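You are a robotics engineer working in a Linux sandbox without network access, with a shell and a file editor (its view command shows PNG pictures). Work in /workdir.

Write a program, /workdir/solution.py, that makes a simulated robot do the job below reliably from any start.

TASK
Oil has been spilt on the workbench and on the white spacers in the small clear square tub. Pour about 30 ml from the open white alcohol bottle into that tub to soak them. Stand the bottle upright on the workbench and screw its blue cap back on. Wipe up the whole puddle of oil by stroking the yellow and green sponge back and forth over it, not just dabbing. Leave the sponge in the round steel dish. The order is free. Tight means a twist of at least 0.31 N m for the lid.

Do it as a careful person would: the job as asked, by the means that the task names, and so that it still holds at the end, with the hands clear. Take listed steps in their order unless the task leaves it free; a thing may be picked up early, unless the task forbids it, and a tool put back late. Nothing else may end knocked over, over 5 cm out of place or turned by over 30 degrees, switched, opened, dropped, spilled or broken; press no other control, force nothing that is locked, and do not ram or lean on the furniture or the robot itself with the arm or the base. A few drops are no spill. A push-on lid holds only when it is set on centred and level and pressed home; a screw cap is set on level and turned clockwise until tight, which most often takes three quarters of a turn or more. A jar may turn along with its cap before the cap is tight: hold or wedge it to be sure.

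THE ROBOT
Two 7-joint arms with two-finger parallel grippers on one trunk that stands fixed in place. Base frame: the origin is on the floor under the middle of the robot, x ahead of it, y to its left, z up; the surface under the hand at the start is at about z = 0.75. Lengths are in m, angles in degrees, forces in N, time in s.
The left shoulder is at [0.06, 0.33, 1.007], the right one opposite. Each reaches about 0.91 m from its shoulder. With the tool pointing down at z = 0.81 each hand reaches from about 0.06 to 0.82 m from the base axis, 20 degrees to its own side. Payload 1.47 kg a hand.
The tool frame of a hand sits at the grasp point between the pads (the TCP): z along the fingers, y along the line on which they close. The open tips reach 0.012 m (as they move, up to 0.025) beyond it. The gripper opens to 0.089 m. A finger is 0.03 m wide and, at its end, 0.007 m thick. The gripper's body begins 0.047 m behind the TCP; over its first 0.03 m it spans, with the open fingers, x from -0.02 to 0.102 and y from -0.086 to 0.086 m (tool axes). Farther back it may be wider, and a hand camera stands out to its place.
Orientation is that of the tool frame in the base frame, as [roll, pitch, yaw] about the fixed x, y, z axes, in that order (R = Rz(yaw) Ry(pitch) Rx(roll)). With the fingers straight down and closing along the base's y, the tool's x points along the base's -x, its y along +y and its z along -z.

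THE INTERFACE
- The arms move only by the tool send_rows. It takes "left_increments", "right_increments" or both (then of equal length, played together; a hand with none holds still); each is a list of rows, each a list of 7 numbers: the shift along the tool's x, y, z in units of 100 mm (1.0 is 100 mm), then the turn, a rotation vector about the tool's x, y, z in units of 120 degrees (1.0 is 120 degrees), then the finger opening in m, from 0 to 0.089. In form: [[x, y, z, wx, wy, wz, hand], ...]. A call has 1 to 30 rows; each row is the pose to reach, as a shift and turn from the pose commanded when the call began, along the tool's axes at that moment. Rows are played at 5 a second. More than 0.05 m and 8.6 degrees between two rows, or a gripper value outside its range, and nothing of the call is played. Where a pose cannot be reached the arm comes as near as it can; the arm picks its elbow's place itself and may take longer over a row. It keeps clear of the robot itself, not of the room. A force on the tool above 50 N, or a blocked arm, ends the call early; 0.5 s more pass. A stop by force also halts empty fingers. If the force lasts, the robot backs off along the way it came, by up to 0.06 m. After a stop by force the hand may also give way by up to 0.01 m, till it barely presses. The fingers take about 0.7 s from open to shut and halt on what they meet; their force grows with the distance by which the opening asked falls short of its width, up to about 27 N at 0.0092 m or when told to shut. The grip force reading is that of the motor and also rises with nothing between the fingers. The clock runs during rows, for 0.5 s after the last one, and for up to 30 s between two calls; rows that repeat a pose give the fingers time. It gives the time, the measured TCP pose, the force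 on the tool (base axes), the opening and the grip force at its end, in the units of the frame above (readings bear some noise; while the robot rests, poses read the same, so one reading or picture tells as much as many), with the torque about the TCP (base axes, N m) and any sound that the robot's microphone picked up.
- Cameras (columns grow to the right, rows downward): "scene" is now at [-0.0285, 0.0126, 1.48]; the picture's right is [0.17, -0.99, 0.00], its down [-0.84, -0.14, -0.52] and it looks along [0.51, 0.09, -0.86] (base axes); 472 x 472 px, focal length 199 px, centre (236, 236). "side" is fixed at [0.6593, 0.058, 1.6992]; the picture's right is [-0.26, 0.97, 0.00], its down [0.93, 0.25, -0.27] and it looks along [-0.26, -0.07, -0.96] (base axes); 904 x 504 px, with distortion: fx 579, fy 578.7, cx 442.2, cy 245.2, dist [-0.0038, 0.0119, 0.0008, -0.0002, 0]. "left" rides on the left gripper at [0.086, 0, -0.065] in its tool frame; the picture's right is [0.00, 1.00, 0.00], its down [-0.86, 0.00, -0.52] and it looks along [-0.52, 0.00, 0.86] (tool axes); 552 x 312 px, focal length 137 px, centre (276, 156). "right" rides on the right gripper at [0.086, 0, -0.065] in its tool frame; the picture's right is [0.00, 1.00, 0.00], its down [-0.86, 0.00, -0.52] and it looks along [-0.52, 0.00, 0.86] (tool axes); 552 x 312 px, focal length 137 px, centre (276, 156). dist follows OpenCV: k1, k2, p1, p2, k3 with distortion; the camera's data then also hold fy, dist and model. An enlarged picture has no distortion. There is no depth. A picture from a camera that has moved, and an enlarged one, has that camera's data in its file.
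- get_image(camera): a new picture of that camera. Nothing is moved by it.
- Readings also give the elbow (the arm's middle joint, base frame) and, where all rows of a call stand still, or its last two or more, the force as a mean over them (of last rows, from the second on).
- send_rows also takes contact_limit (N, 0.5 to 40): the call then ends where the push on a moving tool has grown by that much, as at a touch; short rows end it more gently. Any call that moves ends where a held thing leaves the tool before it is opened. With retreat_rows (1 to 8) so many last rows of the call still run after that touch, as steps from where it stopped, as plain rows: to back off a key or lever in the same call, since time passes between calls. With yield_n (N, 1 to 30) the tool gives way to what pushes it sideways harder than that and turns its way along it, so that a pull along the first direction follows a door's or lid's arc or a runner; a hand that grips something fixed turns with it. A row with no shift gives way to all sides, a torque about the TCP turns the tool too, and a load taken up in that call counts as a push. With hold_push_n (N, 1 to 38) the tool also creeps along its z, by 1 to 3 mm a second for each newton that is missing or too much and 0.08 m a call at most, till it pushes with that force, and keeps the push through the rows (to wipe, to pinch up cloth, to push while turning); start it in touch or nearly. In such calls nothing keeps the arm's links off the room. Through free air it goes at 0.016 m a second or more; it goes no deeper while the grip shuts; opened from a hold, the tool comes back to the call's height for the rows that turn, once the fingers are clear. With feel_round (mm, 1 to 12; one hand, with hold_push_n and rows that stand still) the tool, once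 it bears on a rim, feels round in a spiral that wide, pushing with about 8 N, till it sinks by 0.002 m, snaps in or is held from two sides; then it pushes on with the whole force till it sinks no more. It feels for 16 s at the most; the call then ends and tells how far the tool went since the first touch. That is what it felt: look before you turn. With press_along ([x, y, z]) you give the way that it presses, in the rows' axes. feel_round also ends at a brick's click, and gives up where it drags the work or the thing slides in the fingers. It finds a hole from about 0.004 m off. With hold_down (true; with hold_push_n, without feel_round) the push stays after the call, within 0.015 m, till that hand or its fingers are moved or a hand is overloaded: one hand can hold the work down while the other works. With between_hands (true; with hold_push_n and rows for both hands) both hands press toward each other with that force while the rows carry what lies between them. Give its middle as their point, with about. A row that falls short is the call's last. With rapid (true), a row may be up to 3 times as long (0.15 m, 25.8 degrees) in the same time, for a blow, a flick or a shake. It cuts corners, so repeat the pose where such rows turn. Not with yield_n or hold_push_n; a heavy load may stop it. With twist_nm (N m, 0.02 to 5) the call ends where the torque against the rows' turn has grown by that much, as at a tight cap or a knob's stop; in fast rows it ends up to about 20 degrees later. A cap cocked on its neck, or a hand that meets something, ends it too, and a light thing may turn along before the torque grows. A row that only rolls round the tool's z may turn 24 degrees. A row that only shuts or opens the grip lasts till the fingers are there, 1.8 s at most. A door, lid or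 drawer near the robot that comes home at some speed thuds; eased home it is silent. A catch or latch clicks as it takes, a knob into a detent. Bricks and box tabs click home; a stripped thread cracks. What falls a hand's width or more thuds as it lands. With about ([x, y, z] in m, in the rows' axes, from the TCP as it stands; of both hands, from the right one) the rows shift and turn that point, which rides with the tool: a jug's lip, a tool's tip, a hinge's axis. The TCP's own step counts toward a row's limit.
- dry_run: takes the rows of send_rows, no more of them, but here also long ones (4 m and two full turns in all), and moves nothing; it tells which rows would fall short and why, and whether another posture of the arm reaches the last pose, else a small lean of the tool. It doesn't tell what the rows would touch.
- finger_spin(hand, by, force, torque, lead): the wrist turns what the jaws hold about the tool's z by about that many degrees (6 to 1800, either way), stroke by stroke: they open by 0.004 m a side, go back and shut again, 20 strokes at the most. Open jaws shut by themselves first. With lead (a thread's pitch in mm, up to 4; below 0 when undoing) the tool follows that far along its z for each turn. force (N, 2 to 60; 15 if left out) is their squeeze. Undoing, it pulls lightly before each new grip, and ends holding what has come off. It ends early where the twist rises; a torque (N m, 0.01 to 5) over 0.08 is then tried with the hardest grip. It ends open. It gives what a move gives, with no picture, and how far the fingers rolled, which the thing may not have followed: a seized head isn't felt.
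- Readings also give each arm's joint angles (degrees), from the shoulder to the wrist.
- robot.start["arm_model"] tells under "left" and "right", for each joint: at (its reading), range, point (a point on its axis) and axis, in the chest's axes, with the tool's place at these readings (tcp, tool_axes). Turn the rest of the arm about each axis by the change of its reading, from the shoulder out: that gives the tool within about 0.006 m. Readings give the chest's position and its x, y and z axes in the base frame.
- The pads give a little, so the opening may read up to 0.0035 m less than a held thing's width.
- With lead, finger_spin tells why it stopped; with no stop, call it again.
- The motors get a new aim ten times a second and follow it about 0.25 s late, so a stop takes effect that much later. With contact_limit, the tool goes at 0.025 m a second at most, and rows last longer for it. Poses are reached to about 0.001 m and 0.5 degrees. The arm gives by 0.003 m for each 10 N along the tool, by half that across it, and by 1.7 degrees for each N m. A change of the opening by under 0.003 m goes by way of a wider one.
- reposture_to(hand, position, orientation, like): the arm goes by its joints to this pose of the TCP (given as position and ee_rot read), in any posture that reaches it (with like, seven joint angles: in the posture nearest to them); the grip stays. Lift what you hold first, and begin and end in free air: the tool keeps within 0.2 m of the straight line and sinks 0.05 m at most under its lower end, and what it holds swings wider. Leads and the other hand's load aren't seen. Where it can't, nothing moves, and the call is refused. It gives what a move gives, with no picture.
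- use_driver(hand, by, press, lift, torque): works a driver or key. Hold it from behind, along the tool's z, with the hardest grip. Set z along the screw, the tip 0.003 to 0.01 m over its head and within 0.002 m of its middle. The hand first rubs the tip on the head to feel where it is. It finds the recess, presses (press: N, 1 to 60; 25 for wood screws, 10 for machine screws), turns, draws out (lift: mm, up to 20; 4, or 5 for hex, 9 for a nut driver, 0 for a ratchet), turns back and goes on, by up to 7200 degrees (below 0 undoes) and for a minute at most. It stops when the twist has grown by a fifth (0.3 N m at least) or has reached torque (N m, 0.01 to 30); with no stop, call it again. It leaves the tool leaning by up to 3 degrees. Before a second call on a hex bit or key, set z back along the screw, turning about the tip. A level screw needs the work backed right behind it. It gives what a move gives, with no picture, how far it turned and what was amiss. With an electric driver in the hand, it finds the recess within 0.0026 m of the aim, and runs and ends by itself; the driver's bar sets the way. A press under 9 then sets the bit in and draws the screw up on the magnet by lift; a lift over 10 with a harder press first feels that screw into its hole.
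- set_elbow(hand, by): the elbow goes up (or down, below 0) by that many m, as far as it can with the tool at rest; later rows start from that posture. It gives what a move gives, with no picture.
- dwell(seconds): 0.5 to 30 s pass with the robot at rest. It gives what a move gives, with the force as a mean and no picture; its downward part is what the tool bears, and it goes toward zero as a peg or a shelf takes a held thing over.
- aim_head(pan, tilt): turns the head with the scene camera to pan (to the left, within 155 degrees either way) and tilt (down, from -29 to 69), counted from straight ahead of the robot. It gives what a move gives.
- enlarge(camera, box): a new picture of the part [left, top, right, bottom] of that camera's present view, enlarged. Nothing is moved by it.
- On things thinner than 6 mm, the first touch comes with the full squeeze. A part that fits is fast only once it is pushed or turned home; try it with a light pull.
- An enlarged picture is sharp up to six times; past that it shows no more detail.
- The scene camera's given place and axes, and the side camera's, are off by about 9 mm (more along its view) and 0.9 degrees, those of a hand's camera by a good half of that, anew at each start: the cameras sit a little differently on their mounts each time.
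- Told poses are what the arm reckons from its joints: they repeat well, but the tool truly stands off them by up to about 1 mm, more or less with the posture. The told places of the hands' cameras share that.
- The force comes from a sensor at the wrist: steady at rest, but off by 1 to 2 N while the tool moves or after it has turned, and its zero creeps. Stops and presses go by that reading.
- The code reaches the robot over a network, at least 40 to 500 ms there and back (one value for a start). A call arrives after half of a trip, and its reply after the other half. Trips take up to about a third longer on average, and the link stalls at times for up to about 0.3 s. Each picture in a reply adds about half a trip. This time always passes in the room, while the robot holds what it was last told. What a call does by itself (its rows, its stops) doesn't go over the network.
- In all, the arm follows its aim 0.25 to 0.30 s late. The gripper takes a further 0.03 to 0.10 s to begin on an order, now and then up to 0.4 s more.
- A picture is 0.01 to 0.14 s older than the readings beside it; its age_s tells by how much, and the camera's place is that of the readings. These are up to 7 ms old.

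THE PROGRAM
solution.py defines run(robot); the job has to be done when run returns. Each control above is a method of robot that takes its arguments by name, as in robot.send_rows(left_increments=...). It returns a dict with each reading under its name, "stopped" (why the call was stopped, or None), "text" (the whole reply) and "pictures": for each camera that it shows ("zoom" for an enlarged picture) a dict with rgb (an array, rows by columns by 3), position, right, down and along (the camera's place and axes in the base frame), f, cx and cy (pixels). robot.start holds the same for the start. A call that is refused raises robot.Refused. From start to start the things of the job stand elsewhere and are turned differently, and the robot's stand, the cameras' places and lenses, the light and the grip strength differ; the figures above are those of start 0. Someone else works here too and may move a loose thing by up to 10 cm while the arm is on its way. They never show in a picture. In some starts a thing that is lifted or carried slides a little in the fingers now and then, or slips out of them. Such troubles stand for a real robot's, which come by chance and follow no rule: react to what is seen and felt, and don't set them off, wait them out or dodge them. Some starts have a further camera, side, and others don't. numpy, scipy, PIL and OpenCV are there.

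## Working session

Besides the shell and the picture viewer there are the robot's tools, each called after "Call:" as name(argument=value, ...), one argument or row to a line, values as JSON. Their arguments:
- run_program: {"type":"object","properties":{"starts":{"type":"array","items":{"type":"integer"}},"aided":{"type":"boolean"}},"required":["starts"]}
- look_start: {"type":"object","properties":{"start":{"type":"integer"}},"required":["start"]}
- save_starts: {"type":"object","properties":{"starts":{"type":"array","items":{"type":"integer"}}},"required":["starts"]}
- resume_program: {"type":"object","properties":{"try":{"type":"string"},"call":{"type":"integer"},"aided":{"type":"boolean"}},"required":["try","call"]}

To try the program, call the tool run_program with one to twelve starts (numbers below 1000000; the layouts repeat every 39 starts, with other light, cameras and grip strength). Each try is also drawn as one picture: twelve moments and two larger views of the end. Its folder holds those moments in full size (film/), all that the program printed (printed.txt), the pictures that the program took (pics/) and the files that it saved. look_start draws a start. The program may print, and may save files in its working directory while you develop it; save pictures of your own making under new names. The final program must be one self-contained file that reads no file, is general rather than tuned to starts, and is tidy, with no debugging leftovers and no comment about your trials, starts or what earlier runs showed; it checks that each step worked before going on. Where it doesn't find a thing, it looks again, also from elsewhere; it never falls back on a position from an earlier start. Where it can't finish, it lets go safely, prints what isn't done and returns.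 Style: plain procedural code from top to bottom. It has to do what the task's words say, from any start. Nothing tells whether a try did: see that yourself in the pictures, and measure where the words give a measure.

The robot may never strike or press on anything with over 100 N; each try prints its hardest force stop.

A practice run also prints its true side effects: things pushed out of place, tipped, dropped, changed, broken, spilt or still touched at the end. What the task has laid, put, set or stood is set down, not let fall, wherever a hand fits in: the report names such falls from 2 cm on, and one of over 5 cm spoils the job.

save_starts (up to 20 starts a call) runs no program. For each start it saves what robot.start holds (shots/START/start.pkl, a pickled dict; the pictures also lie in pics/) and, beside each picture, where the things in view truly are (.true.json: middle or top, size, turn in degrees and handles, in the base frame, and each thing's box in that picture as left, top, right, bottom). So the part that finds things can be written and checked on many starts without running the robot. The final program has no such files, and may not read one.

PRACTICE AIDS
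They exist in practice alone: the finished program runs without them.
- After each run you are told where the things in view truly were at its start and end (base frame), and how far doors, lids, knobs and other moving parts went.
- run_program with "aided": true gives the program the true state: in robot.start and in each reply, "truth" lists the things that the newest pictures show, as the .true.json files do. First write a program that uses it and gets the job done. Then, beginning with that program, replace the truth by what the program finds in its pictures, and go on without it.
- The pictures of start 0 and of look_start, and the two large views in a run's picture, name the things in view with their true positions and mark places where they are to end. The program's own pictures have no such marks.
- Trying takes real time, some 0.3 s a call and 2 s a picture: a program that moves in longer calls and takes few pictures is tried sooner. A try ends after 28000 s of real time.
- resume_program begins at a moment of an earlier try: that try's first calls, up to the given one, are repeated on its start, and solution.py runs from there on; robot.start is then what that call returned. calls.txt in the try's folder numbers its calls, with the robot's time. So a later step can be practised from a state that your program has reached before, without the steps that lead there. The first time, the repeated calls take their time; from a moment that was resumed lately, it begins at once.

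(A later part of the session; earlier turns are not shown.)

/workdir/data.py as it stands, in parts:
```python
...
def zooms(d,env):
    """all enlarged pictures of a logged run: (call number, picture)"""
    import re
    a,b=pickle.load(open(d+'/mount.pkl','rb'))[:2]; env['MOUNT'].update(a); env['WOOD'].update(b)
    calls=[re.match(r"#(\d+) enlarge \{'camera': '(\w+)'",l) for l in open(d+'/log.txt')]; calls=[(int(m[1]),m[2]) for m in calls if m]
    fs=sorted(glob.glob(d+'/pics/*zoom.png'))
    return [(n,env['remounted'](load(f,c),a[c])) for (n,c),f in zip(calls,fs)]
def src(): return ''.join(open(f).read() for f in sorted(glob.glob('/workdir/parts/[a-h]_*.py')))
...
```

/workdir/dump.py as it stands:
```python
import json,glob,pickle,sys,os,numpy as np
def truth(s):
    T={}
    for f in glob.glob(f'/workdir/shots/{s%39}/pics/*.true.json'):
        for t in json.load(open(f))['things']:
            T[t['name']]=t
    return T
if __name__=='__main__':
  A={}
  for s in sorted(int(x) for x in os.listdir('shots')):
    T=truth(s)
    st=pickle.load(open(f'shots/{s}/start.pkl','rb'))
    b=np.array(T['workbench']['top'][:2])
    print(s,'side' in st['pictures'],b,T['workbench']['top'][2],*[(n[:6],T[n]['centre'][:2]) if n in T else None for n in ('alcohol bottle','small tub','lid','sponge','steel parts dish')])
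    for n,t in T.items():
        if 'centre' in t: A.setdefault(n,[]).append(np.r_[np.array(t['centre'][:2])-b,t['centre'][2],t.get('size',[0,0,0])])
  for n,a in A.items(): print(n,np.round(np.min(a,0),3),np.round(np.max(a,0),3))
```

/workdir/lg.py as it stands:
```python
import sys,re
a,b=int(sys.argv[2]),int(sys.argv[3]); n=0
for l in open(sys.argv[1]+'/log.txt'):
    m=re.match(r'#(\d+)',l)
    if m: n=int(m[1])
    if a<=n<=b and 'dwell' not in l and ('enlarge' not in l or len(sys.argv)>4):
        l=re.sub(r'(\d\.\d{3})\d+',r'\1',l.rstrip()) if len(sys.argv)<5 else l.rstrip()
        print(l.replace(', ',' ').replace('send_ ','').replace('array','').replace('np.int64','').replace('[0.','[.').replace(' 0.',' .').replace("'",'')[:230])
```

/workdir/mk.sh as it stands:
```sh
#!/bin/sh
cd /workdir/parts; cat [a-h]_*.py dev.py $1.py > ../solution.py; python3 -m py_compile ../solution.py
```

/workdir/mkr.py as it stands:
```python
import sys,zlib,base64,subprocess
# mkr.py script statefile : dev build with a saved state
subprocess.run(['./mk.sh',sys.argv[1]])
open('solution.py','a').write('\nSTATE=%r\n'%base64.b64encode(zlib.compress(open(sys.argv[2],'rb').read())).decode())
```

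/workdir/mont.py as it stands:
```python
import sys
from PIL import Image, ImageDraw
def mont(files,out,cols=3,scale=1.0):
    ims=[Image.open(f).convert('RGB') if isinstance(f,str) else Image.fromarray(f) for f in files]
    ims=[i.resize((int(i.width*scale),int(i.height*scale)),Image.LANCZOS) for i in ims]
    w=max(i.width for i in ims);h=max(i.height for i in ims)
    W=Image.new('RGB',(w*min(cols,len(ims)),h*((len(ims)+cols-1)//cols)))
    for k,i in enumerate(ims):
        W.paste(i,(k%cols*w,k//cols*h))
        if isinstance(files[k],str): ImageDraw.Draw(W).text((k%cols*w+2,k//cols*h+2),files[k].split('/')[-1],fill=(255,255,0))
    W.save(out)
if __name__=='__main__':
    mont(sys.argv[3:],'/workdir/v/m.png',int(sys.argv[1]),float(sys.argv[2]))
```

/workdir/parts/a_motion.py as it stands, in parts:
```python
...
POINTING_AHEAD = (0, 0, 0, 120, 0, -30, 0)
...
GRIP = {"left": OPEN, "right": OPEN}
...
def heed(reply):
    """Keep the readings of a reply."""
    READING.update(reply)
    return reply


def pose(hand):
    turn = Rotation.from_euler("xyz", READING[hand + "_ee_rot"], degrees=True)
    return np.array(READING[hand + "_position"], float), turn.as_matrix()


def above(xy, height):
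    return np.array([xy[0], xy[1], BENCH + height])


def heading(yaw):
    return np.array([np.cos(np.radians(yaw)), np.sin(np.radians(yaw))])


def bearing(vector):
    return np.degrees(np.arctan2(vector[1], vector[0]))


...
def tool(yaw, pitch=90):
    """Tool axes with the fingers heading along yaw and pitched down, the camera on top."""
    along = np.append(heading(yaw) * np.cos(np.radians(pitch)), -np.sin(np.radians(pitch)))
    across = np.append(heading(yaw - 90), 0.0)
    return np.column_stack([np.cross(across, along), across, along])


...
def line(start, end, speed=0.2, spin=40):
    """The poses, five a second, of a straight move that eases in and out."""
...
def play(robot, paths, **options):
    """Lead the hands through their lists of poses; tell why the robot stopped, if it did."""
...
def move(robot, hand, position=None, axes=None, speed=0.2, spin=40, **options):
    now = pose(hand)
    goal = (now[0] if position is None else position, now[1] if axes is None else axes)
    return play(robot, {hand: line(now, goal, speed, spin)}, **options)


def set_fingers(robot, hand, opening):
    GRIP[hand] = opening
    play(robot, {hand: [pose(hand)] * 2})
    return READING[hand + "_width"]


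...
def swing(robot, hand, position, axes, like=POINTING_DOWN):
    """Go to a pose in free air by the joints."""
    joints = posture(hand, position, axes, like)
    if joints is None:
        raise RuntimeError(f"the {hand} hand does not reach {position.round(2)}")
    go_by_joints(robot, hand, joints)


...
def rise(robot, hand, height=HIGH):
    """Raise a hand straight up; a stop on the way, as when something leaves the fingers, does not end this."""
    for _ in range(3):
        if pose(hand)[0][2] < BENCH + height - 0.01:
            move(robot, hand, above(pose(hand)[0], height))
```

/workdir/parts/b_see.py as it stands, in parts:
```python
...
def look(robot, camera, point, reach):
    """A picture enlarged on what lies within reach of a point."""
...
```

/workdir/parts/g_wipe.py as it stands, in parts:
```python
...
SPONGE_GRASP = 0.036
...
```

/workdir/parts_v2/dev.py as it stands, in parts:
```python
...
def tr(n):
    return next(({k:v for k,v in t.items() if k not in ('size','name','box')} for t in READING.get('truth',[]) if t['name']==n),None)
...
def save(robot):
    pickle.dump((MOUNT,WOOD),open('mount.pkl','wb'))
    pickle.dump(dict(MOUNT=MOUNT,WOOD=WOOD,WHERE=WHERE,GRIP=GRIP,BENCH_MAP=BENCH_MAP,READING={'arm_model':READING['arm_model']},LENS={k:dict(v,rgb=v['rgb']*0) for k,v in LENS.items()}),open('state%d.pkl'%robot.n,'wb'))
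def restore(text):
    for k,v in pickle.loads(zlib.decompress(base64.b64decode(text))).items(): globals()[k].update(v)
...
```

View /workdir/runs/030_start429/film.png

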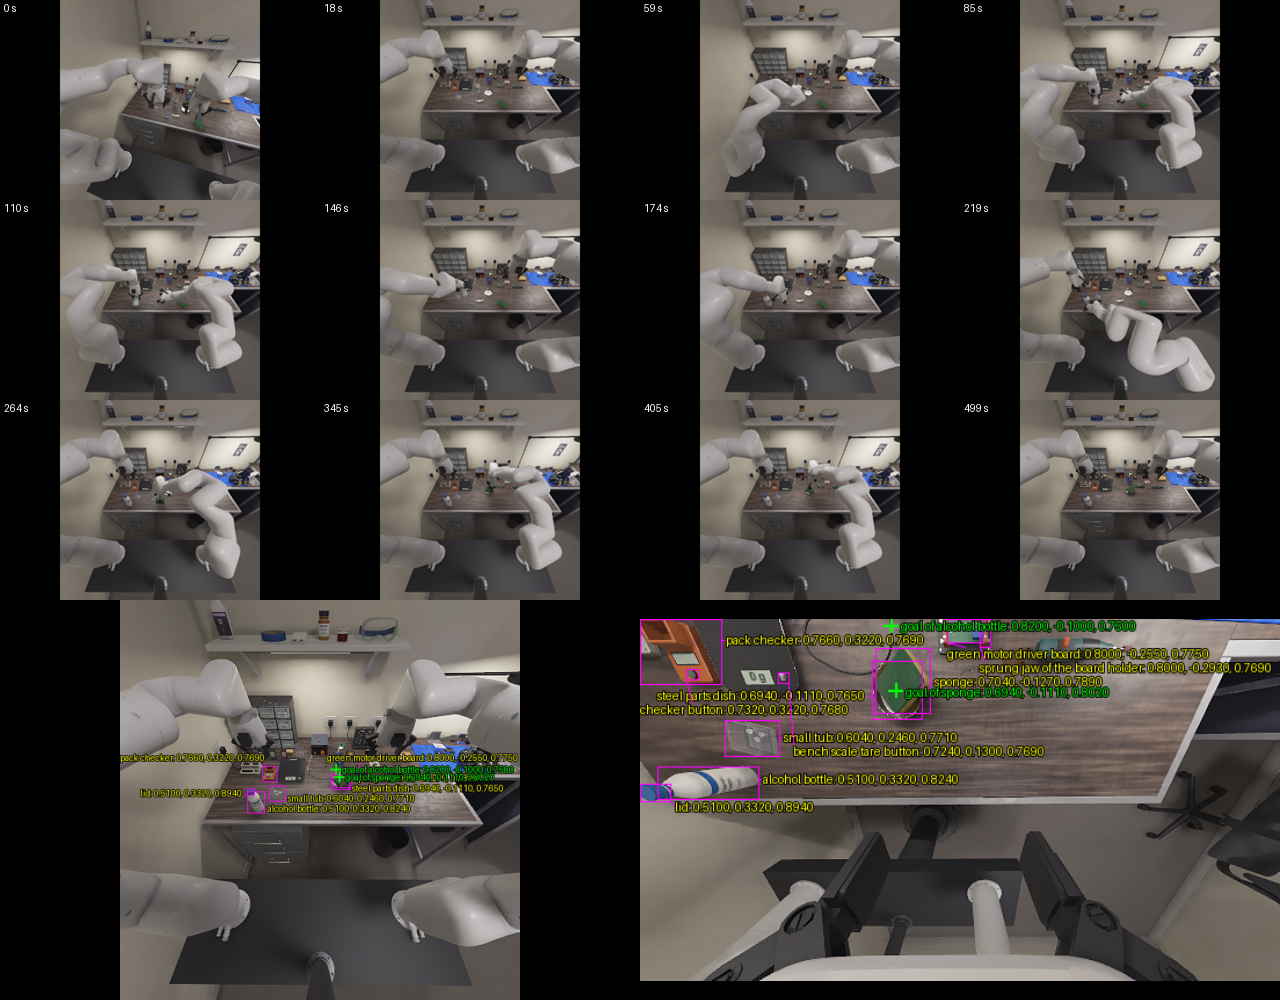

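```bash
cd /workdir && python3 lg.py runs/030_start429 165 230 | cut -c1-125; cat > t18.py <<'E'
from data import *
import sys,cv2
def log(*a): pass
exec(src())
d=sys.argv[1]; Z=zooms(d,globals()); want=[int(a) for a in sys.argv[2:]]
fs=[]
for n,p in Z:
    if n in want:
        im=p['rgb']; f='v/z%d.png'%n; Image.fromarray(cv2.resize(im,(552,312)) if p['camera']!='scene' else im[80:392]).save(f); fs.append(f)
print([(n,p['camera']) for n,p in Z if n>125])
os.system('python3 mont.py 3 0.8 '+' '.join(fs))
E
python3 t18.py runs/030_start429 131 146 151 167 203 207 222
```

```text
#165 repos  t 385.9 R [.681 -0.106 1.000] [-180 0 76] F [.0 .4 .6] Mz .0 w 88.8 .2 q [18 43 1 49 -1 87 -55]
#166  t 387.8 R [.695 -0.103 .845] [-180 0 76] F [-0.6 .9 .4] Mz -0.01 w 88.8 .1 q [18 48 2 65 -1 66 -55]
  spot sponge right .02 .51 [ .695 -0.112] 77
#168  t 390.5 R [.695 -0.102 1.000] [180 0 76] F [-0.2 .3 -0.1] Mz -0.01 w 88.8 .0 q [18 51 2 35 -1 93 -55]
#169  t 391.7 R [.695 -0.102 .999] [-180 0 76] F [-0.3 .4 -0.1] Mz .0 w 88.8 .0 q [18 51 2 35 -1 93 -55]
#170 repos  t 392.9 R [.684 -0.116 .999] [-180 0 77] F [.1 .9 -0.2] Mz .01 w 88.8 .1 q [17 43 2 49 -1 87 -57]
#171  t 394.6 R [.695 -0.111 .845] [180 0 77] F [-0.5 .8 -0.1] Mz .0 w 88.8 .0 q [18 47 0 66 0 65 -58]
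  spot sponge right .02 .55 [ .695 -0.111] 76
#173 {contact_limit: 5} t 398.9 R [.695 -0.112 .791] [180 0 76] F [-0.1 .1 .8] Mz .01 w 88.8 .5 q [18 51 0 69 0 58 -57]  stop
#174  t 401.0 R [.695 -0.111 .999] [180 0 76] F [-0.3 .2 -0.2] Mz .0 w 88.8 .1 q [18 48 1 39 0 91 -57]
#175  t 402.2 R [.695 -0.111 .999] [180 0 76] F [-0.2 -0.1 -0.2] Mz -0.01 w 88.8 .1 q [18 48 1 39 0 91 -57]
#176 repos  t 403.4 R [.684 -0.116 .999] [-180 0 76] F [-0.2 .0 .0] Mz .0 w 88.8 .0 q [18 42 1 50 0 87 -56]
#177  t 405.4 R [.695 -0.111 .846] [-180 0 76] F [-0.2 .1 -0.1] Mz .01 w 88.8 .1 q [17 47 1 66 -1 65 -56]
  spot sponge right .02 .56 [ .695 -0.111] 77
#179 {contact_limit: 5} t 409.8 R [.696 -0.111 .791] [180 0 77] F [-0.7 .2 1.4] Mz .0 w 88.8 .0 q [17 51 2 69 -1 59 -57]  sto
#180  t 411.9 R [.695 -0.111 .999] [-180 0 77] F [-0.2 -0.2 .0] Mz .0 w 88.8 .0 q [17 49 2 39 -2 91 -57]
#181  t 413.1 R [.696 -0.111 .999] [-180 0 77] F [-0.2 .0 .0] Mz .0 w 88.8 .2 q [17 49 2 38 -2 92 -57]
#182 repos  t 414.3 R [.684 -0.115 1.000] [-180 0 77] F [-0.3 -1.1 .2] Mz .01 w 88.8 .1 q [17 43 3 49 -2 87 -57]
#183  t 416.0 R [.695 -0.111 .845] [-180 0 77] F [.1 -0.2 -0.1] Mz .0 w 88.8 .0 q [18 47 0 66 0 65 -57]
  spot sponge right .02 .54 [ .696  -0.110] 76
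#185 {contact_limit: 5} t 420.5 R [.695 -0.111 .791] [180 0 76] F [-0.1 -0.1 .9] Mz -0.01 w 88.8 .6 q [18 51 0 69 0 58 -56]  
#186  t 423.4 R [.697 -0.110 1.001] [180 0 76] F [-0.4 -0.3 .3] Mz -0.01 w 88.8 .0 q [18 50 1 36 0 92 -56]
#187  t 424.6 R [.697 -0.110 1.000] [-180 0 76] F [-0.1 -0.2 -0.1] Mz -0.01 w 88.8 .1 q [18 50 1 36 0 92 -56]
#188 repos  t 425.9 R [.684 -0.114 1.000] [-180 0 76] F [-0.2 -0.2 .5] Mz .0 w 88.8 .0 q [18 43 1 49 0 87 -56]
#189  t 427.6 R [.696 -0.111 .846] [-180 0 76] F [.1 -0.2 .5] Mz .0 w 88.8 .0 q [17 48 1 66 -1 65 -56]
  spot sponge right .02 .53 [ .695 -0.110] 76
#191 {contact_limit: 5} t 432.1 R [.696 -0.110 .791] [180 0 76] F [-0.7 -0.3 2.7] Mz -0.01 w 88.8 1.4 q [17 51 1 69 -1 58 -55
#192  t 434.4 R [.697 -0.110 .998] [180 0 76] F [-0.2 .1 -0.2] Mz .01 w 88.8 .1 q [18 49 2 38 -2 91 -56]
#193  t 435.6 R [.697 -0.110 .998] [180 0 76] F [-0.2 .0 .1] Mz .02 w 88.8 .2 q [18 49 2 38 -2 91 -56]
#194 repos  t 436.8 R [.684 -0.115 1.000] [180 0 76] F [.4 .3 -0.2] Mz .0 w 88.8 .0 q [17 43 3 49 -2 87 -56]
#195  t 438.5 R [.694 -0.111 .845] [180 0 76] F [.1 .2 -0.3] Mz .02 w 88.8 .0 q [18 47 0 67 0 65 -56]
  spot sponge right .02 .53 [ .695 -0.111] 76
#197 {contact_limit: 5} t 442.7 R [.698 -0.110 .789] [179 0 76] F [.4 -0.9 4.0] Mz -0.04 w 89.2 1.2 q [18 52 0 69 -1 58 -56]
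#198  t 444.5 R [.698 -0.110 .790] [180 0 76] F [1.1 -0.2 4.4] Mz -0.01 w 47.6 7.8 q [18 52 1 68 -1 58 -56]
#199  t 446.6 R [.694 -0.111 .847] [-180 0 76] F [-0.1 -0.2 .3] Mz -0.01 w 47.6 6.8 q [18 47 1 66 -1 66 -56]
== pick_sponge -> None
#200  t 449.3 R [.694 -0.111 .999] [-180 0 76] F [-0.2 .5 -0.1] Mz -0.01 w 47.6 7.0 q [18 49 2 38 -1 92 -56]
#201 repos  t 453.0 R [.619 -0.024 .999] [-180 0 -54] F [.4 -0.8 -0.8] Mz -0.01 w 47.6 6.7 q [29 35 -1 63 0 81 81]
#202  t 454.7 R [.618 -0.024 .890] [-180 0 -54] F [.6 -0.5 -0.6] Mz -0.01 w 47.6 6.3 q [29 36 -1 78 0 65 81]
  spot dish right .02 .47 [ .692 -0.111] 0
#204  t 456.8 R [.618 -0.023 1.000] [-180 0 -54] F [.5 -0.5 -0.1] Mz -0.01 w 47.6 7.3 q [29 34 -1 63 0 81 81]
#205 repos  t 457.9 R [.644 -0.039 .999] [-180 0 -56] F [.8 .2 -0.1] Mz -0.01 w 47.6 6.3 q [27 40 -2 54 1 85 81]
#206  t 459.4 R [.644 -0.040 .890] [-180 0 -56] F [.3 -0.3 -0.6] Mz -0.02 w 47.6 7.5 q [27 40 -2 72 1 67 81]
  spot dish right .02 .62 [ .692  -0.110] 0
#208  t 461.5 R [.691 -0.111 .839] [-180 0 -56] F [.5 -0.6 -0.9] Mz -0.01 w 47.6 6.1 q [21 47 -3 68 2 63 73]
#209  t 463.2 R [.692 -0.111 .839] [-180 0 -56] F [.1 -0.5 -0.7] Mz -0.02 w 31.6 13.2 q [21 47 -3 68 2 63 73]
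#210  t 470.0 R [.691 -0.11 .796] [180 -12 -56] F [.6 .1 2.8] Mz -0.03 w 32.1 13.2 q [28 48 -8 75 -6 54 82]
#211  t 473.2 R [.693 -0.110 .790] [180 0 -56] F [.3 -0.6 6.0] Mz -0.01 w 32.1 14.5 q [20 51 -2 69 1 58 74]
#212  t 475.6 R [.692 -0.110 .792] [180 0 -56] F [.3 -0.6 -0.8] Mz -0.03 w 72.0 .0 q [20 51 -2 69 1 59 74]
#213  t 477.0 R [.692 -0.110 .854] [180 0 -56] F [.8 -0.5 -0.6] Mz -0.01 w 72.0 .1 q [20 46 -2 67 1 66 74]
#214  t 478.6 R [.691 -0.110 .853] [180 0 -56] F [.7 -0.6 -0.3] Mz -0.01 w 30.0 .2 q [20 46 -2 67 1 66 74]
#215  t 479.9 R [.676 -0.087 .830] [180 0 -56] F [.5 -0.4 -0.3] Mz -0.03 w 30.0 .0 q [22 46 -1 72 1 61 76]
#216  t 484.5 R [.676 -0.087 .831] [180 0 -56] F [.3 -0.1 -0.5] Mz -0.02 w 30.0 .0 q [22 46 -2 72 1 61 76]
#217  t 486.8 R [.708 -0.133 .829] [-180 0 -56] F [.2 .0 -0.1] Mz -0.02 w 30.0 .0 q [18 50 -2 65 2 64 71]
#218  t 491.3 R [.707 -0.133 .829] [180 0 -56] F [.4 -0.5 1.0] Mz -0.02 w 30.0 .0 q [18 50 -2 65 2 64 71]
#219  t 492.7 R [.691 -0.110 .869] [-180 0 -56] F [.6 -0.9 -0.7] Mz -0.01 w 30.0 .0 q [20 45 -2 67 2 66 73]
#220  t 494.3 R [.645 -0.040 .909] [180 0 -56] F [.4 -0.4 -0.5] Mz -0.03 w 88.8 .1 q [27 40 -1 69 1 70 81]
INDISH .59 1.00
== leave_sponge -> None
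#222  t 496.2 R [.644 -0.040 1.000] [180 0 -56] F [.6 -0.2 -0.6] Mz -0.04 w 88.8 .1 q [27 40 -2 54 1 85 81]
#223 repos  t 498.7 R [.530 -0.240 1.099] [-180 -10 0] F [.8 -0.8 -0.1] Mz -0.01 w 88.8 .1 q [13 -8 -1 106 -2 71 12]
== clear_hands -> None
[(126, 'scene'), (127, 'left'), (128, 'scene'), (131, 'right'), (146, 'right'), (151, 'right'), (152, 'right'), (153, 'scene'), (154, 'scene'), (159, 'scene'), (160, 'scene'), (161, 'scene'), (162, 'left'), (163, 'right'), (167, 'right'), (172, 'right'), (178, 'right'), (184, 'right'), (190, 'right'), (196, 'right'), (203, 'right'), (207, 'right'), (221, 'right')]
```

View /workdir/v/m.png

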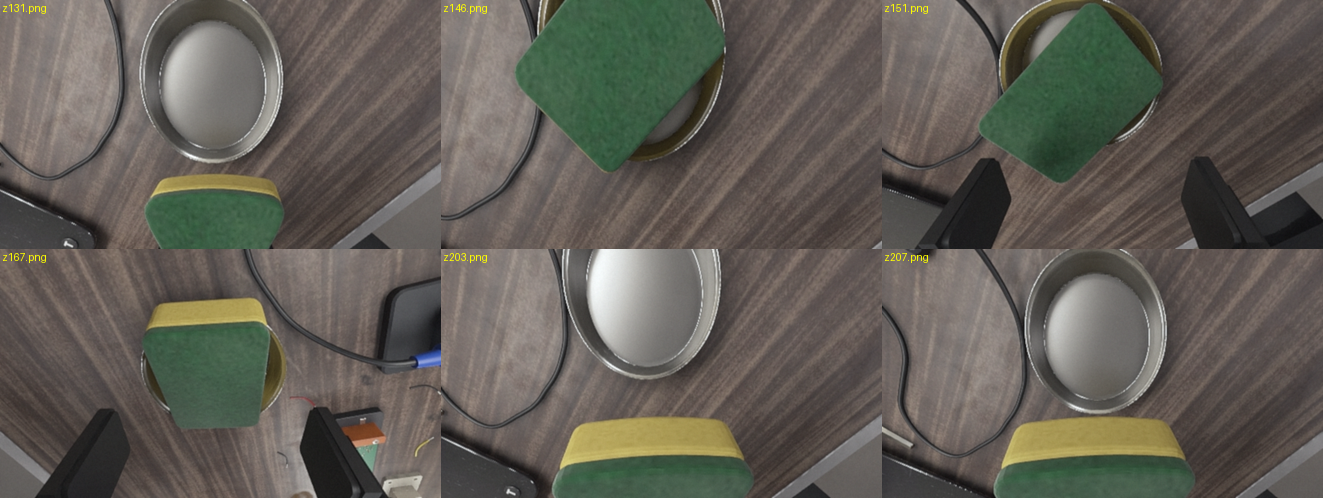

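```bash
cd /workdir && cat > parts/s9.py <<'E'
def main(robot):
    restore(STATE); heed(robot.start); GRIP['right']=0.028
    xy=pose('right')[0][:2]; yaw=bearing(pose('right')[1][:,0])
    swing(robot,'left',above(xy+0.27*heading(130),0.2),tool(-50,35),POINTING_AHEAD)
    move(robot,'left',above(xy+0.2*heading(160),0.07),tool(-20,35))
    k=[0]
    def shot():
        cv2.imwrite('side%02d.png'%k[0],look(robot,'left',above(xy,0.04),0.06)['rgb'][...,::-1]); k[0]+=1
        heed(robot.get_image(camera='left')); s,d=tr('sponge'),tr('steel parts dish'); log('TRUE',s and s['centre'],s and [c[2] for c in s['corners']],d and (d['centre'],d['yaw'],d['tilt']))
    def over_dish(h,rock=0,ahead=0): return above(xy+ahead*heading(yaw),h),tool(yaw,90+rock)
    rocking = zip(np.linspace(0.065, SPONGE_GRASP, 40), 12 * np.sin(np.linspace(0, 8 * np.pi, 40)))
    play(robot, {"right": [over_dish(0.08), over_dish(0.07)] + [over_dish(*step) for step in rocking]}); shot()
    set_fingers(robot, "right", 0.072); shot()
    rise(robot, "right", 0.11)
    set_fingers(robot, "right", 0.03); shot()
    for end in (-1, 1):
        move(robot, "right", *over_dish(0.08, ahead=0.028 * end), speed=0.1); shot()
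        tuck = line(over_dish(0.07, ahead=0.028 * end), over_dish(0.05, ahead=0.016 * end), speed=0.02)
        play(robot, {"right": tuck + tuck[::-1] + [pose("right")]}); shot()
    move(robot, "right", *over_dish(0.12)); shot()
E
ls runs/030_start429/*.pkl; python3 mkr.py s9 runs/030_start429/state128.pkl; for d in runs/030_start*; do echo -n "$d "; grep -B14 -m1 INDISH $d/log.txt | grep send_ | sed -E 's/.*R \[[-0-9.]+, [-0-9.]+, ([0-9.]+)\] \[[-0-9]+, [-0-9]+, ([-0-9]+)\] F \[[-0-9.]+, [-0-9.]+, ([-0-9.]+)\].*/\1:\3/' | cut -c3- | tr '\n' ' '; echo; done
```

```text
runs/030_start429/mount.pkl
runs/030_start429/state100.pkl
runs/030_start429/state127.pkl
runs/030_start429/state15.pkl
runs/030_start429/state66.pkl
runs/030_start1025 8414:-0.2 7989:7.2 7938:12.1 7972:0.0 8478:0.3 8605:-0.4 8605:-0.1 8294:0.4 8292:0.0 8304:0.1 8299:0.0 8706:-0.2 9101:0.1 
runs/030_start1146 8393:-0.6 7994:7.7 7943:12.1 7979:-0.6 8483:-0.7 8604:-0.7 8604:-0.3 8298:-0.2 8297:-0.6 8305:-0.3 8303:-0.4 8697:-0.5 9102:-0.4 
runs/030_start1280 8396:-0.2 8002:7.9 7947:13.5 7977:0.1 8492:0.2 8598:-0.2 8597:-0.2 8298:0.0 8296:-0.1 8304:-0.2 8306:0.1 8703:-0.1 9094:-0.2 
runs/030_start1403 8401:-0.4 7998:7.7 7947:12.6 7981:-0.3 8487:-0.5 8596:-0.4 8594:-0.3 8303:-0.1 8302:-0.3 8299:-0.1 8296:-0.3 8703:-0.2 91:0.2 
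runs/030_start1483 8399:-0.3 7994:8.2 7944:13.2 7975:-0.1 8486:-0.2 8602:-0.4 8602:-0.4 83:-0.1 8295:-0.2 8304:0.1 8306:0.0 8702:0.0 9102:0.1 
runs/030_start1602 8392:-0.2 8004:7.5 7954:11.6 7986:0.0 8485:-0.3 8598:-0.3 8597:0.5 8292:0.2 8307:0.2 8291:0.0 8288:0.0 8705:0.0 9091:0.0 
runs/030_start1721 8401:-0.1 7994:8.2 7943:12.6 7977:0.0 849:-0.1 8594:0.0 8596:0.1 8303:0.1 8297:0.0 8298:0.0 8303:-0.3 8701:-0.7 9104:0.1 
runs/030_start429 84:-0.1 8004:8.1 7957:11.7 7997:0.1 8465:-0.3 8594:0.0 8597:0.0 8312:1.8 8305:0.8 8296:-0.1 8297:-0.2 8704:0.0 9103:-0.5 
runs/030_start548 8402:-0.3 8004:7.1 7957:11.4 7988:-0.2 8475:-0.1 86:-0.2 86:-0.2 8298:-0.1 8294:-0.2 83:-0.2 8297:-0.2 8709:0.3 9099:-0.2 
runs/030_start667 8408:-0.2 8001:7.0 7946:12.6 7983:-0.2 8484:-0.2 8595:-0.3 8595:-0.3 8301:-0.3 8302:-0.4 8294:-0.2 8302:0.0 8696:-0.2 9103:-0.1 
runs/030_start786 8395:-0.4 7999:7.1 7944:12.7 7979:0.1 8493:-0.2 8597:-0.3 8597:-0.2 8296:-0.1 8293:-0.5 8303:0.0 8303:-0.1 8703:-0.2 9105:-0.1 
runs/030_start906 8403:0.1 7999:8.3 795:12.9 7984:0.1 8467:0.0 8596:0.2 8598:0.0 8298:0.3 8299:-0.1 83:0.1 8296:0.0 8711:0.0 9098:0.1 Traceback (most recent call last):
  File "/workdir/mkr.py", line 4, in <module>
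    open('solution.py','a').write('\nSTATE=%r\n'%base64.b64encode(zlib.compress(open(sys.argv[2],'rb').read())).decode())
                                                                                ~~~~^^^^^^^^^^^^^^^^^^
FileNotFoundError: [Errno 2] No such file or directory: 'runs/030_start429/state128.pkl'
```

Call:
resume_program(
  try="030_start429",
  call=133,
  aided=true,
)

```text
start 429: the program ran to its end; ended at 332 s after 0 calls; force stops 0; side effects: none; picture: runs/031_start429/film.png
truly, at the start (base frame, m): alcohol bottle middle [0.694, 0.033, 0.824], turned -71.0 degrees; small tub middle [0.604, 0.246, 0.771], turned 75.0 degrees; workbench top [0.82, -0.1, 0.75], turned -90.0 degrees; sponge middle [0.507, -0.227, 0.766]; steel parts dish middle [0.671, -0.093, 0.765], turned -70.0 degrees; lid middle [0.51, 0.09, 0.758], turned -90.0 degrees; nylon spacer middle [0.602, 0.246, 0.76], turned 75.0 degrees; nylon spacer middle [0.612, 0.231, 0.76], turned 75.0 degrees; nylon spacer middle [0.619, 0.254, 0.76], turned 75.0 degrees
truly, at the end (base frame, m): alcohol bottle middle [0.51, 0.332, 0.824], turned -47.0 degrees; small tub middle [0.604, 0.246, 0.771], turned 75.0 degrees; workbench top [0.82, -0.1, 0.75], turned -90.0 degrees; sponge middle [0.672, -0.091, 0.784]; steel parts dish middle [0.671, -0.093, 0.765], turned -70.0 degrees; wire offcut middle [0.764, -0.176, 0.751], turned -33.0 degrees; iron cord middle [0.817, -0.01, 0.757]; wire offcut middle [0.735, -0.26, 0.751], turned -69.0 degrees; board holder middle [0.8, -0.255, 0.763], turned -90.0 degrees; green motor driver board middle [0.8, -0.255, 0.775], turned -90.0 degrees; lid middle [0.51, 0.332, 0.894], turned 42.0 degrees; soldering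 iron middle [0.921, -0.12, 0.792], turned -90.0 degrees; bench scale tare button middle [0.724, 0.13, 0.769], slid to -0.0 (shut 0.0, open 0.002); wire offcut middle [0.874, -0.189, 0.751], turned -19.0 degrees; sprung jaw of the board holder middle [0.8, -0.293, 0.769], slid to 0.0038 (shut 0.0, open 0.014); iron stand middle [0.91, -0.12, 0.779], turned -90.0 degrees
truly, parts that move: sprung jaw of the board holder slides from 0 (shut) to 14 (open) mm: 3.8 at the start, 3.8 to 3.8 on the way, 3.8 at the end; rotary tool switch slides from 0 (shut) to 10 (open) mm: 0 at the start, 0 to 0 on the way, 0 at the end; bench scale tare button slides from 0 (shut) to 2 (open) mm: -0 at the start, -0 to -0 on the way, -0 at the end; heat dial turns from 0 (shut) to 180 (open) degrees: 0 at the start, 0 to 0 on the way, 0 at the end; top drawer unit drawer slides from 0 (shut) to 455 (open) mm: 0 at the start, 0 to 0 on the way, 0 at the end
EXC NameError("name 'STATE' is not defined")
```

```bash
cd /workdir && grep TRUE runs/031*/log.txt; python3 mont.py 4 0.6 runs/031*/side*.png
```

```text
Traceback (most recent call last):
  File "/workdir/mont.py", line 13, in <module>
    mont(sys.argv[3:],'/workdir/v/m.png',int(sys.argv[1]),float(sys.argv[2]))
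    ~~~~^^^^^^^^^^^^^^^^^^^^^^^^^^^^^^^^^^^^^^^^^^^^^^^^^^^^^^^^^^^^^^^^^^^^^
  File "/workdir/mont.py", line 4, in mont
    ims=[Image.open(f).convert('RGB') if isinstance(f,str) else Image.fromarray(f) for f in files]
         ~~~~~~~~~~^^^
FileNotFoundError: [Errno 2] No such file or directory: 'runs/031*/side*.png'
```

View /workdir/v/m.png

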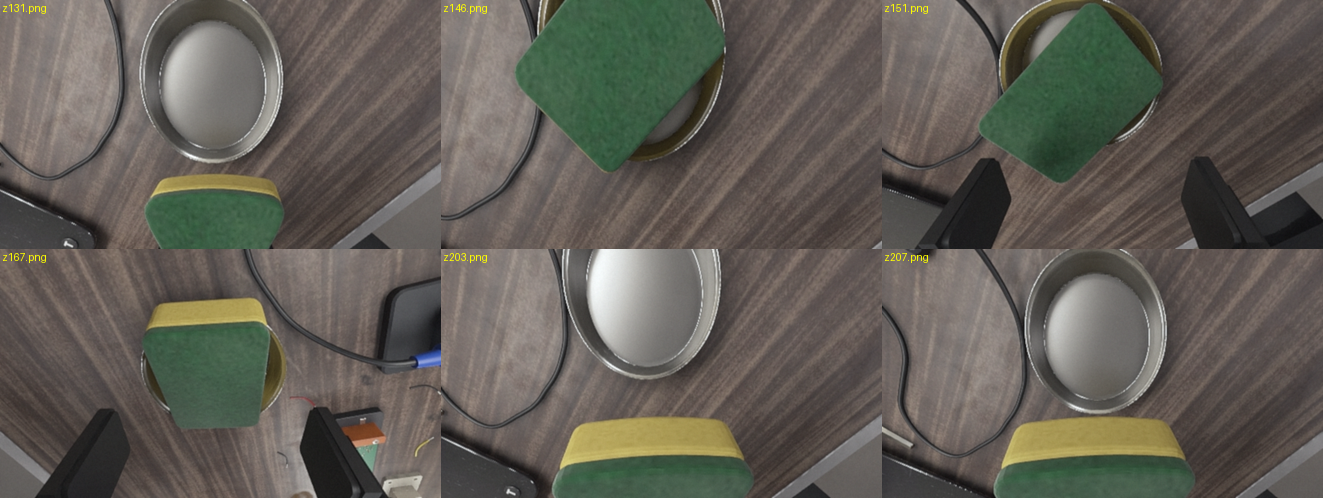

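```bash
cd /workdir && python3 mkr.py s9 runs/030_start429/state127.pkl
```

```text
(no output)
```

Call:
resume_program(
  try="030_start429",
  call=133,
  aided=true,
)

```text
start 429: the program ran to its end; ended at 373 s after 29 calls; force stops 0; side effects: none; picture: runs/032_start429/film.png
truly, at the start (base frame, m): alcohol bottle middle [0.694, 0.033, 0.824], turned -71.0 degrees; small tub middle [0.604, 0.246, 0.771], turned 75.0 degrees; workbench top [0.82, -0.1, 0.75], turned -90.0 degrees; sponge middle [0.507, -0.227, 0.766]; steel parts dish middle [0.671, -0.093, 0.765], turned -70.0 degrees; lid middle [0.51, 0.09, 0.758], turned -90.0 degrees; nylon spacer middle [0.602, 0.246, 0.76], turned 75.0 degrees; nylon spacer middle [0.612, 0.231, 0.76], turned 75.0 degrees; nylon spacer middle [0.619, 0.254, 0.76], turned 75.0 degrees
truly, at the end (base frame, m): alcohol bottle middle [0.51, 0.332, 0.824], turned -47.0 degrees; small tub middle [0.604, 0.246, 0.771], turned 75.0 degrees; workbench top [0.82, -0.1, 0.75], turned -90.0 degrees; sponge middle [0.674, -0.091, 0.778]; steel parts dish middle [0.671, -0.093, 0.765], turned -70.0 degrees; wire offcut middle [0.764, -0.176, 0.751], turned -33.0 degrees; iron cord middle [0.817, -0.01, 0.757]; wire offcut middle [0.735, -0.26, 0.751], turned -69.0 degrees; green motor driver board middle [0.8, -0.255, 0.775], turned -90.0 degrees; board holder middle [0.8, -0.255, 0.763], turned -90.0 degrees; soldering iron middle [0.921, -0.12, 0.792], turned -90.0 degrees; bench scale tare button middle [0.724, 0.13, 0.769], slid to -0.0 (shut 0.0, open 0.002); wire offcut middle [0.874, -0.189, 0.751], turned -19.0 degrees; sprung jaw of the board holder middle [0.8, -0.293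, 0.769], slid to 0.0038 (shut 0.0, open 0.014); iron stand middle [0.91, -0.12, 0.779], turned -90.0 degrees; nylon spacer middle [0.612, 0.231, 0.76], turned 75.0 degrees
truly, parts that move: bench scale tare button slides from 0 (shut) to 2 (open) mm: -0 at the start, -0 to -0 on the way, -0 at the end; sprung jaw of the board holder slides from 0 (shut) to 14 (open) mm: 3.8 at the start, 3.8 to 3.8 on the way, 3.8 at the end
```

```bash
cd /workdir && grep TRUE runs/032*/log.txt; python3 mont.py 4 0.6 runs/032*/side*.png; sed -n 125,140p runs/030_start429/calls.txt
```

```text
TRUE [0.676, -0.09, 0.773] [0.786, 0.786, 0.788, 0.787] ([0.671, -0.093, 0.765], -70.0, 0)
TRUE [0.674, -0.091, 0.779] [0.785, 0.787, 0.788, 0.787] ([0.671, -0.093, 0.765], -70.0, 0)
TRUE [0.674, -0.091, 0.78] [0.786, 0.789, 0.789, 0.788] ([0.671, -0.093, 0.765], -70.0, 0)
TRUE [0.674, -0.091, 0.78] [0.786, 0.789, 0.789, 0.788] ([0.671, -0.093, 0.765], -70.0, 0)
TRUE [0.674, -0.092, 0.779] [0.785, 0.786, 0.786, 0.788] ([0.671, -0.093, 0.765], -70.0, 0)
TRUE [0.674, -0.092, 0.779] [0.785, 0.786, 0.786, 0.788] ([0.671, -0.093, 0.765], -70.0, 0)
TRUE [0.674, -0.091, 0.778] [0.786, 0.785, 0.786, 0.786] ([0.671, -0.093, 0.765], -70.0, 0)
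TRUE [0.674, -0.091, 0.778] [0.786, 0.786, 0.786, 0.786] ([0.671, -0.093, 0.765], -70.0, 0)
125 311.2 s reposture_to
126 312.8 s send_rows
127 313.1 s enlarge
128 314.9 s send_rows
129 317.0 s send_rows
130 323.7 s send_rows
131 326.9 s send_rows
132 329.6 s send_rows
133 331.1 s send_rows
134 332.3 s send_rows
135 333.8 s send_rows
136 335.4 s send_rows
137 339.1 s send_rows
138 340.7 s send_rows
139 344.6 s send_rows
140 346.0 s send_rows
```

View /workdir/v/m.png

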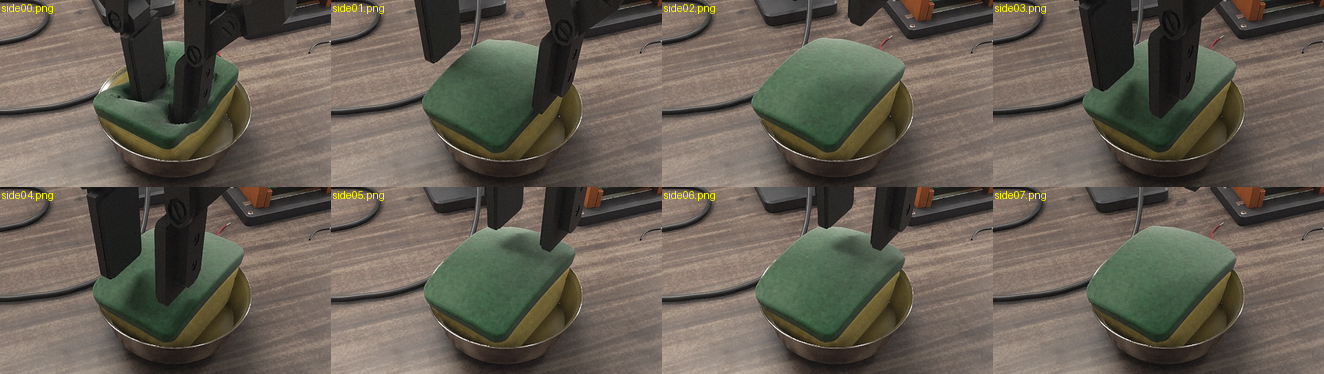

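```bash
cd /workdir && grep REFUSED runs/030_start429/log.txt | cut -c1-200; cat > parts/s9.py <<'E'
def main(robot):
    restore(STATE); heed(robot.start); GRIP['right']=0.03
    xy=np.array([0.6697,-0.0934]); yaw=bearing(pose('right')[1][:,0])
    swing(robot,'left',above(xy+0.27*heading(130),0.2),tool(-50,35),POINTING_AHEAD)
    move(robot,'left',above(xy+0.2*heading(160),0.07),tool(-20,35))
    k=[0]
    def shot():
        cv2.imwrite('side%02d.png'%k[0],look(robot,'left',above(xy,0.04),0.06)['rgb'][...,::-1]); k[0]+=1
        heed(robot.get_image(camera='left')); s,d=tr('sponge'),tr('steel parts dish'); log('TRUE',s and s['centre'],s and [c[2] for c in s['corners']],d and (d['centre'],d['yaw'],d['tilt']))
    def over_dish(h,rock=0,ahead=0): return above(xy+ahead*heading(yaw),h),tool(yaw,90+rock)
    shot()
    for end in (-1, 1):
        move(robot, "right", *over_dish(0.08, ahead=0.028 * end), speed=0.1); shot()
        tuck = line(over_dish(0.07, ahead=0.028 * end), over_dish(0.05, ahead=0.016 * end), speed=0.02)
        play(robot, {"right": tuck + tuck[::-1] + [pose("right")]}); shot()
    move(robot, "right", *over_dish(0.12)); shot()
E
grep -m1 'spot dish right 0.02' runs/030_start429/log.txt; python3 mkr.py s9 runs/030_start429/state127.pkl
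```

```text
#23 reposture_to REFUSED it found no way there; nothing moved
#24 reposture_to REFUSED it found no way there; nothing moved
#58 reposture_to REFUSED it found no way there; nothing moved
#60 reposture_to REFUSED it found no way there; nothing moved
  spot dish right 0.02 0.59 [ 0.6696 -0.0935] 0
```

Call:
resume_program(
  try="030_start429",
  call=135,
  aided=true,
)

```text
start 429: the program ran to its end; ended at 358 s after 19 calls; force stops 0; side effects: none; picture: runs/033_start429/film.png
truly, at the start (base frame, m): alcohol bottle middle [0.694, 0.033, 0.824], turned -71.0 degrees; small tub middle [0.604, 0.246, 0.771], turned 75.0 degrees; workbench top [0.82, -0.1, 0.75], turned -90.0 degrees; sponge middle [0.507, -0.227, 0.766]; steel parts dish middle [0.671, -0.093, 0.765], turned -70.0 degrees; lid middle [0.51, 0.09, 0.758], turned -90.0 degrees; nylon spacer middle [0.602, 0.246, 0.76], turned 75.0 degrees; nylon spacer middle [0.612, 0.231, 0.76], turned 75.0 degrees; nylon spacer middle [0.619, 0.254, 0.76], turned 75.0 degrees
truly, at the end (base frame, m): alcohol bottle middle [0.51, 0.332, 0.824], turned -47.0 degrees; small tub middle [0.604, 0.246, 0.771], turned 75.0 degrees; workbench top [0.82, -0.1, 0.75], turned -90.0 degrees; sponge middle [0.672, -0.091, 0.78]; steel parts dish middle [0.671, -0.093, 0.765], turned -70.0 degrees; wire offcut middle [0.764, -0.176, 0.751], turned -33.0 degrees; iron cord middle [0.817, -0.01, 0.757]; wire offcut middle [0.735, -0.26, 0.751], turned -69.0 degrees; green motor driver board middle [0.8, -0.255, 0.775], turned -90.0 degrees; board holder middle [0.8, -0.255, 0.763], turned -90.0 degrees; soldering iron middle [0.921, -0.12, 0.792], turned -90.0 degrees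; bench scale tare button middle [0.724, 0.13, 0.769], slid to -0.0 (shut 0.0, open 0.002); wire offcut middle [0.874, -0.189, 0.751], turned -19.0 degrees; sprung jaw of the board holder middle [0.8, -0.293, 0.769], slid to 0.0038 (shut 0.0, open 0.014); iron stand middle [0.91, -0.12, 0.779], turned -90.0 degrees; nylon spacer middle [0.612, 0.231, 0.76], turned 75.0 degrees
truly, parts that move: bench scale tare button slides from 0 (shut) to 2 (open) mm: -0 at the start, -0 to -0 on the way, -0 at the end; sprung jaw of the board holder slides from 0 (shut) to 14 (open) mm: 3.8 at the start, 3.8 to 3.8 on the way, 3.8 at the end
```

```bash
cd /workdir && grep TRUE runs/033*/log.txt; python3 mont.py 3 0.7 runs/033*/side*.png
```

```text
TRUE [0.672, -0.091, 0.784] [0.787, 0.8, 0.801, 0.788] ([0.671, -0.093, 0.765], -70.0, 0)
TRUE [0.672, -0.091, 0.784] [0.787, 0.8, 0.801, 0.788] ([0.671, -0.093, 0.765], -70.0, 0)
TRUE [0.672, -0.092, 0.781] [0.786, 0.793, 0.793, 0.788] ([0.671, -0.093, 0.765], -70.0, 0)
TRUE [0.672, -0.092, 0.781] [0.786, 0.793, 0.793, 0.788] ([0.671, -0.093, 0.765], -70.0, 0)
TRUE [0.672, -0.091, 0.78] [0.786, 0.791, 0.793, 0.786] ([0.671, -0.093, 0.765], -70.0, 0)
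TRUE [0.672, -0.091, 0.78] [0.786, 0.791, 0.793, 0.786] ([0.671, -0.093, 0.765], -70.0, 0)
```

View /workdir/v/m.png

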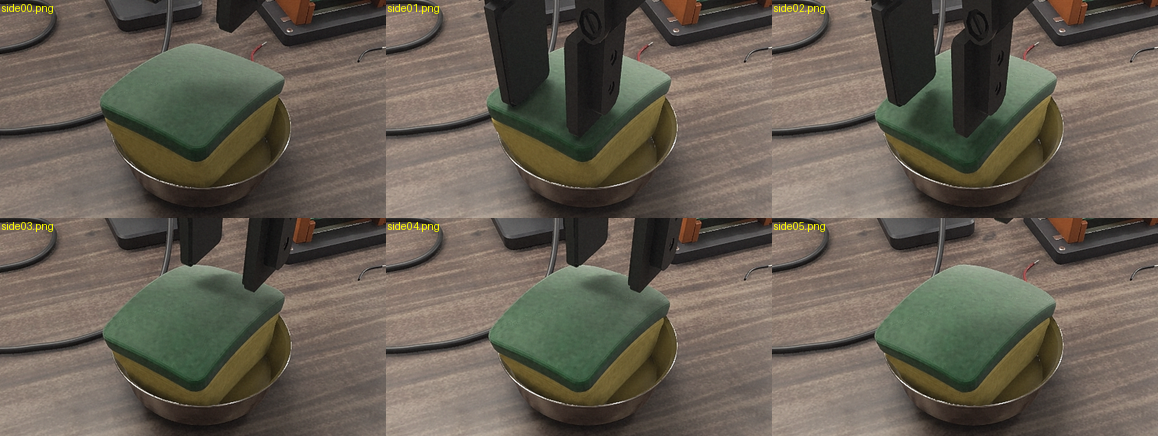

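```bash
cd /workdir; sed -i 's/for end in (-1, 1):/for end in (1,):/' parts/s9.py; python3 mkr.py s9 runs/030_start429/state127.pkl
```

```text
(no output)
```

Call:
resume_program(
  try="030_start429",
  call=137,
  aided=true,
)

```text
start 429: the program ran to its end; ended at 355 s after 13 calls; force stops 0; side effects: none; picture: runs/034_start429/film.png
truly, at the start (base frame, m): alcohol bottle middle [0.694, 0.033, 0.824], turned -71.0 degrees; small tub middle [0.604, 0.246, 0.771], turned 75.0 degrees; workbench top [0.82, -0.1, 0.75], turned -90.0 degrees; sponge middle [0.507, -0.227, 0.766]; steel parts dish middle [0.671, -0.093, 0.765], turned -70.0 degrees; lid middle [0.51, 0.09, 0.758], turned -90.0 degrees; nylon spacer middle [0.602, 0.246, 0.76], turned 75.0 degrees; nylon spacer middle [0.612, 0.231, 0.76], turned 75.0 degrees; nylon spacer middle [0.619, 0.254, 0.76], turned 75.0 degrees
truly, at the end (base frame, m): alcohol bottle middle [0.51, 0.332, 0.824], turned -47.0 degrees; small tub middle [0.604, 0.246, 0.771], turned 75.0 degrees; workbench top [0.82, -0.1, 0.75], turned -90.0 degrees; sponge middle [0.672, -0.091, 0.78]; steel parts dish middle [0.671, -0.093, 0.765], turned -70.0 degrees; wire offcut middle [0.764, -0.176, 0.751], turned -33.0 degrees; iron cord middle [0.817, -0.01, 0.757]; wire offcut middle [0.735, -0.26, 0.751], turned -69.0 degrees; green motor driver board middle [0.8, -0.255, 0.775], turned -90.0 degrees; board holder middle [0.8, -0.255, 0.763], turned -90.0 degrees; soldering iron middle [0.921, -0.12, 0.792], turned -90.0 degrees; bench scale tare button middle [0.724, 0.13, 0.769], slid to -0.0 (shut 0.0, open 0.002); wire offcut middle [0.874, -0.189, 0.751], turned -19.0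 degrees; sprung jaw of the board holder middle [0.8, -0.293, 0.769], slid to 0.0038 (shut 0.0, open 0.014); iron stand middle [0.91, -0.12, 0.779], turned -90.0 degrees; nylon spacer middle [0.612, 0.231, 0.76], turned 75.0 degrees
truly, parts that move: bench scale tare button slides from 0 (shut) to 2 (open) mm: -0 at the start, -0 to -0 on the way, -0 at the end; sprung jaw of the board holder slides from 0 (shut) to 14 (open) mm: 3.8 at the start, 3.8 to 3.8 on the way, 3.8 at the end
```

```bash
cd /workdir; grep TRUE runs/034*/log.txt; python3 mont.py 4 0.6 runs/034*/side*.png
```

```text
TRUE [0.672, -0.091, 0.781] [0.785, 0.793, 0.793, 0.788] ([0.671, -0.093, 0.765], -70.0, 0)
TRUE [0.672, -0.091, 0.781] [0.785, 0.793, 0.793, 0.788] ([0.671, -0.093, 0.765], -70.0, 0)
TRUE [0.672, -0.091, 0.78] [0.786, 0.791, 0.792, 0.786] ([0.671, -0.093, 0.765], -70.0, 0)
TRUE [0.672, -0.091, 0.78] [0.786, 0.791, 0.792, 0.786] ([0.671, -0.093, 0.765], -70.0, 0)
```

View /workdir/v/m.png

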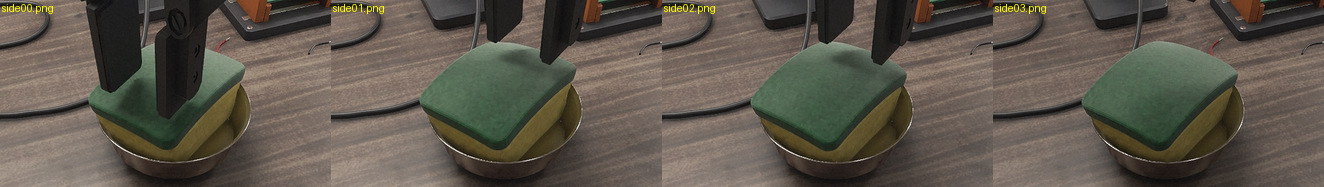

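```bash
cd /workdir && sed -i 's/for end in (1,):/for end in ():/' parts/s9.py; python3 mkr.py s9 runs/030_start429/state127.pkl; python3 lg.py runs/030_start429 140 146 x; python3 lg.py runs/034_start429 0 20 x | grep ' R '
```

```text
#140  t 335.4 R [.6527 -0.0709 .8312] [-180 0 -54] F [.1 -0.2 1.8] Mz -0.02 w 30.4 .0 q [25 42 -2 78 1 58 76]
#141  t 339.1 R [.6519 -0.0708 .8305] [-180 0 -54] F [-0.1 -0.1 .8] Mz -0.02 w 30.0 .2 q [25 42 -2 78 1 58 76]
#142  t 340.7 R [.6869 -0.117 .8296] [-180 0 -54] F [-0.1 .8 -0.1] Mz -0.01 w 30.0 .4 q [20 46 -2 72 2 61 71]
#143  t 344.6 R [.6866 -0.1166 .8297] [180 0 -54] F [.2 .3 -0.2] Mz .0 w 30.0 .1 q [20 46 -3 72 2 61 71]
#144  t 346.0 R [.669 -0.0925 .8704] [180 0 -54] F [.1 .3 .0] Mz -0.01 w 30.0 .0 q [23 41 -2 73 1 65 73]
#145  t 347.6 R [.6178 -0.0251 .9103] [-180 0 -54] F [.1 .0 -0.5] Mz -0.01 w 88.8 .0 q [29 35 -1 76 1 67 81]
#146 enlarge {camera: right box: [160 8 392 139]}
INDISH .23 .89
#5  t 347.2 R [.6864 -0.1162 .8305] [-180 0 -54] F [-0.2 .3 .0] Mz -0.01 w 30.0 .1 q [20 46 -2 72 2 61 71]
#8  t 351.8 R [.6861 -0.1164 .8289] [180 0 -54] F [-0.3 -0.1 -0.9] Mz -0.01 w 30.0 .1 q [20 46 -3 72 2 61 71]
#11  t 353.9 R [.6698 -0.0928 .8707] [-180 0 -54] F [.3 .1 -0.5] Mz .0 w 30.0 .0 q [23 41 -3 72 2 65 74]
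```

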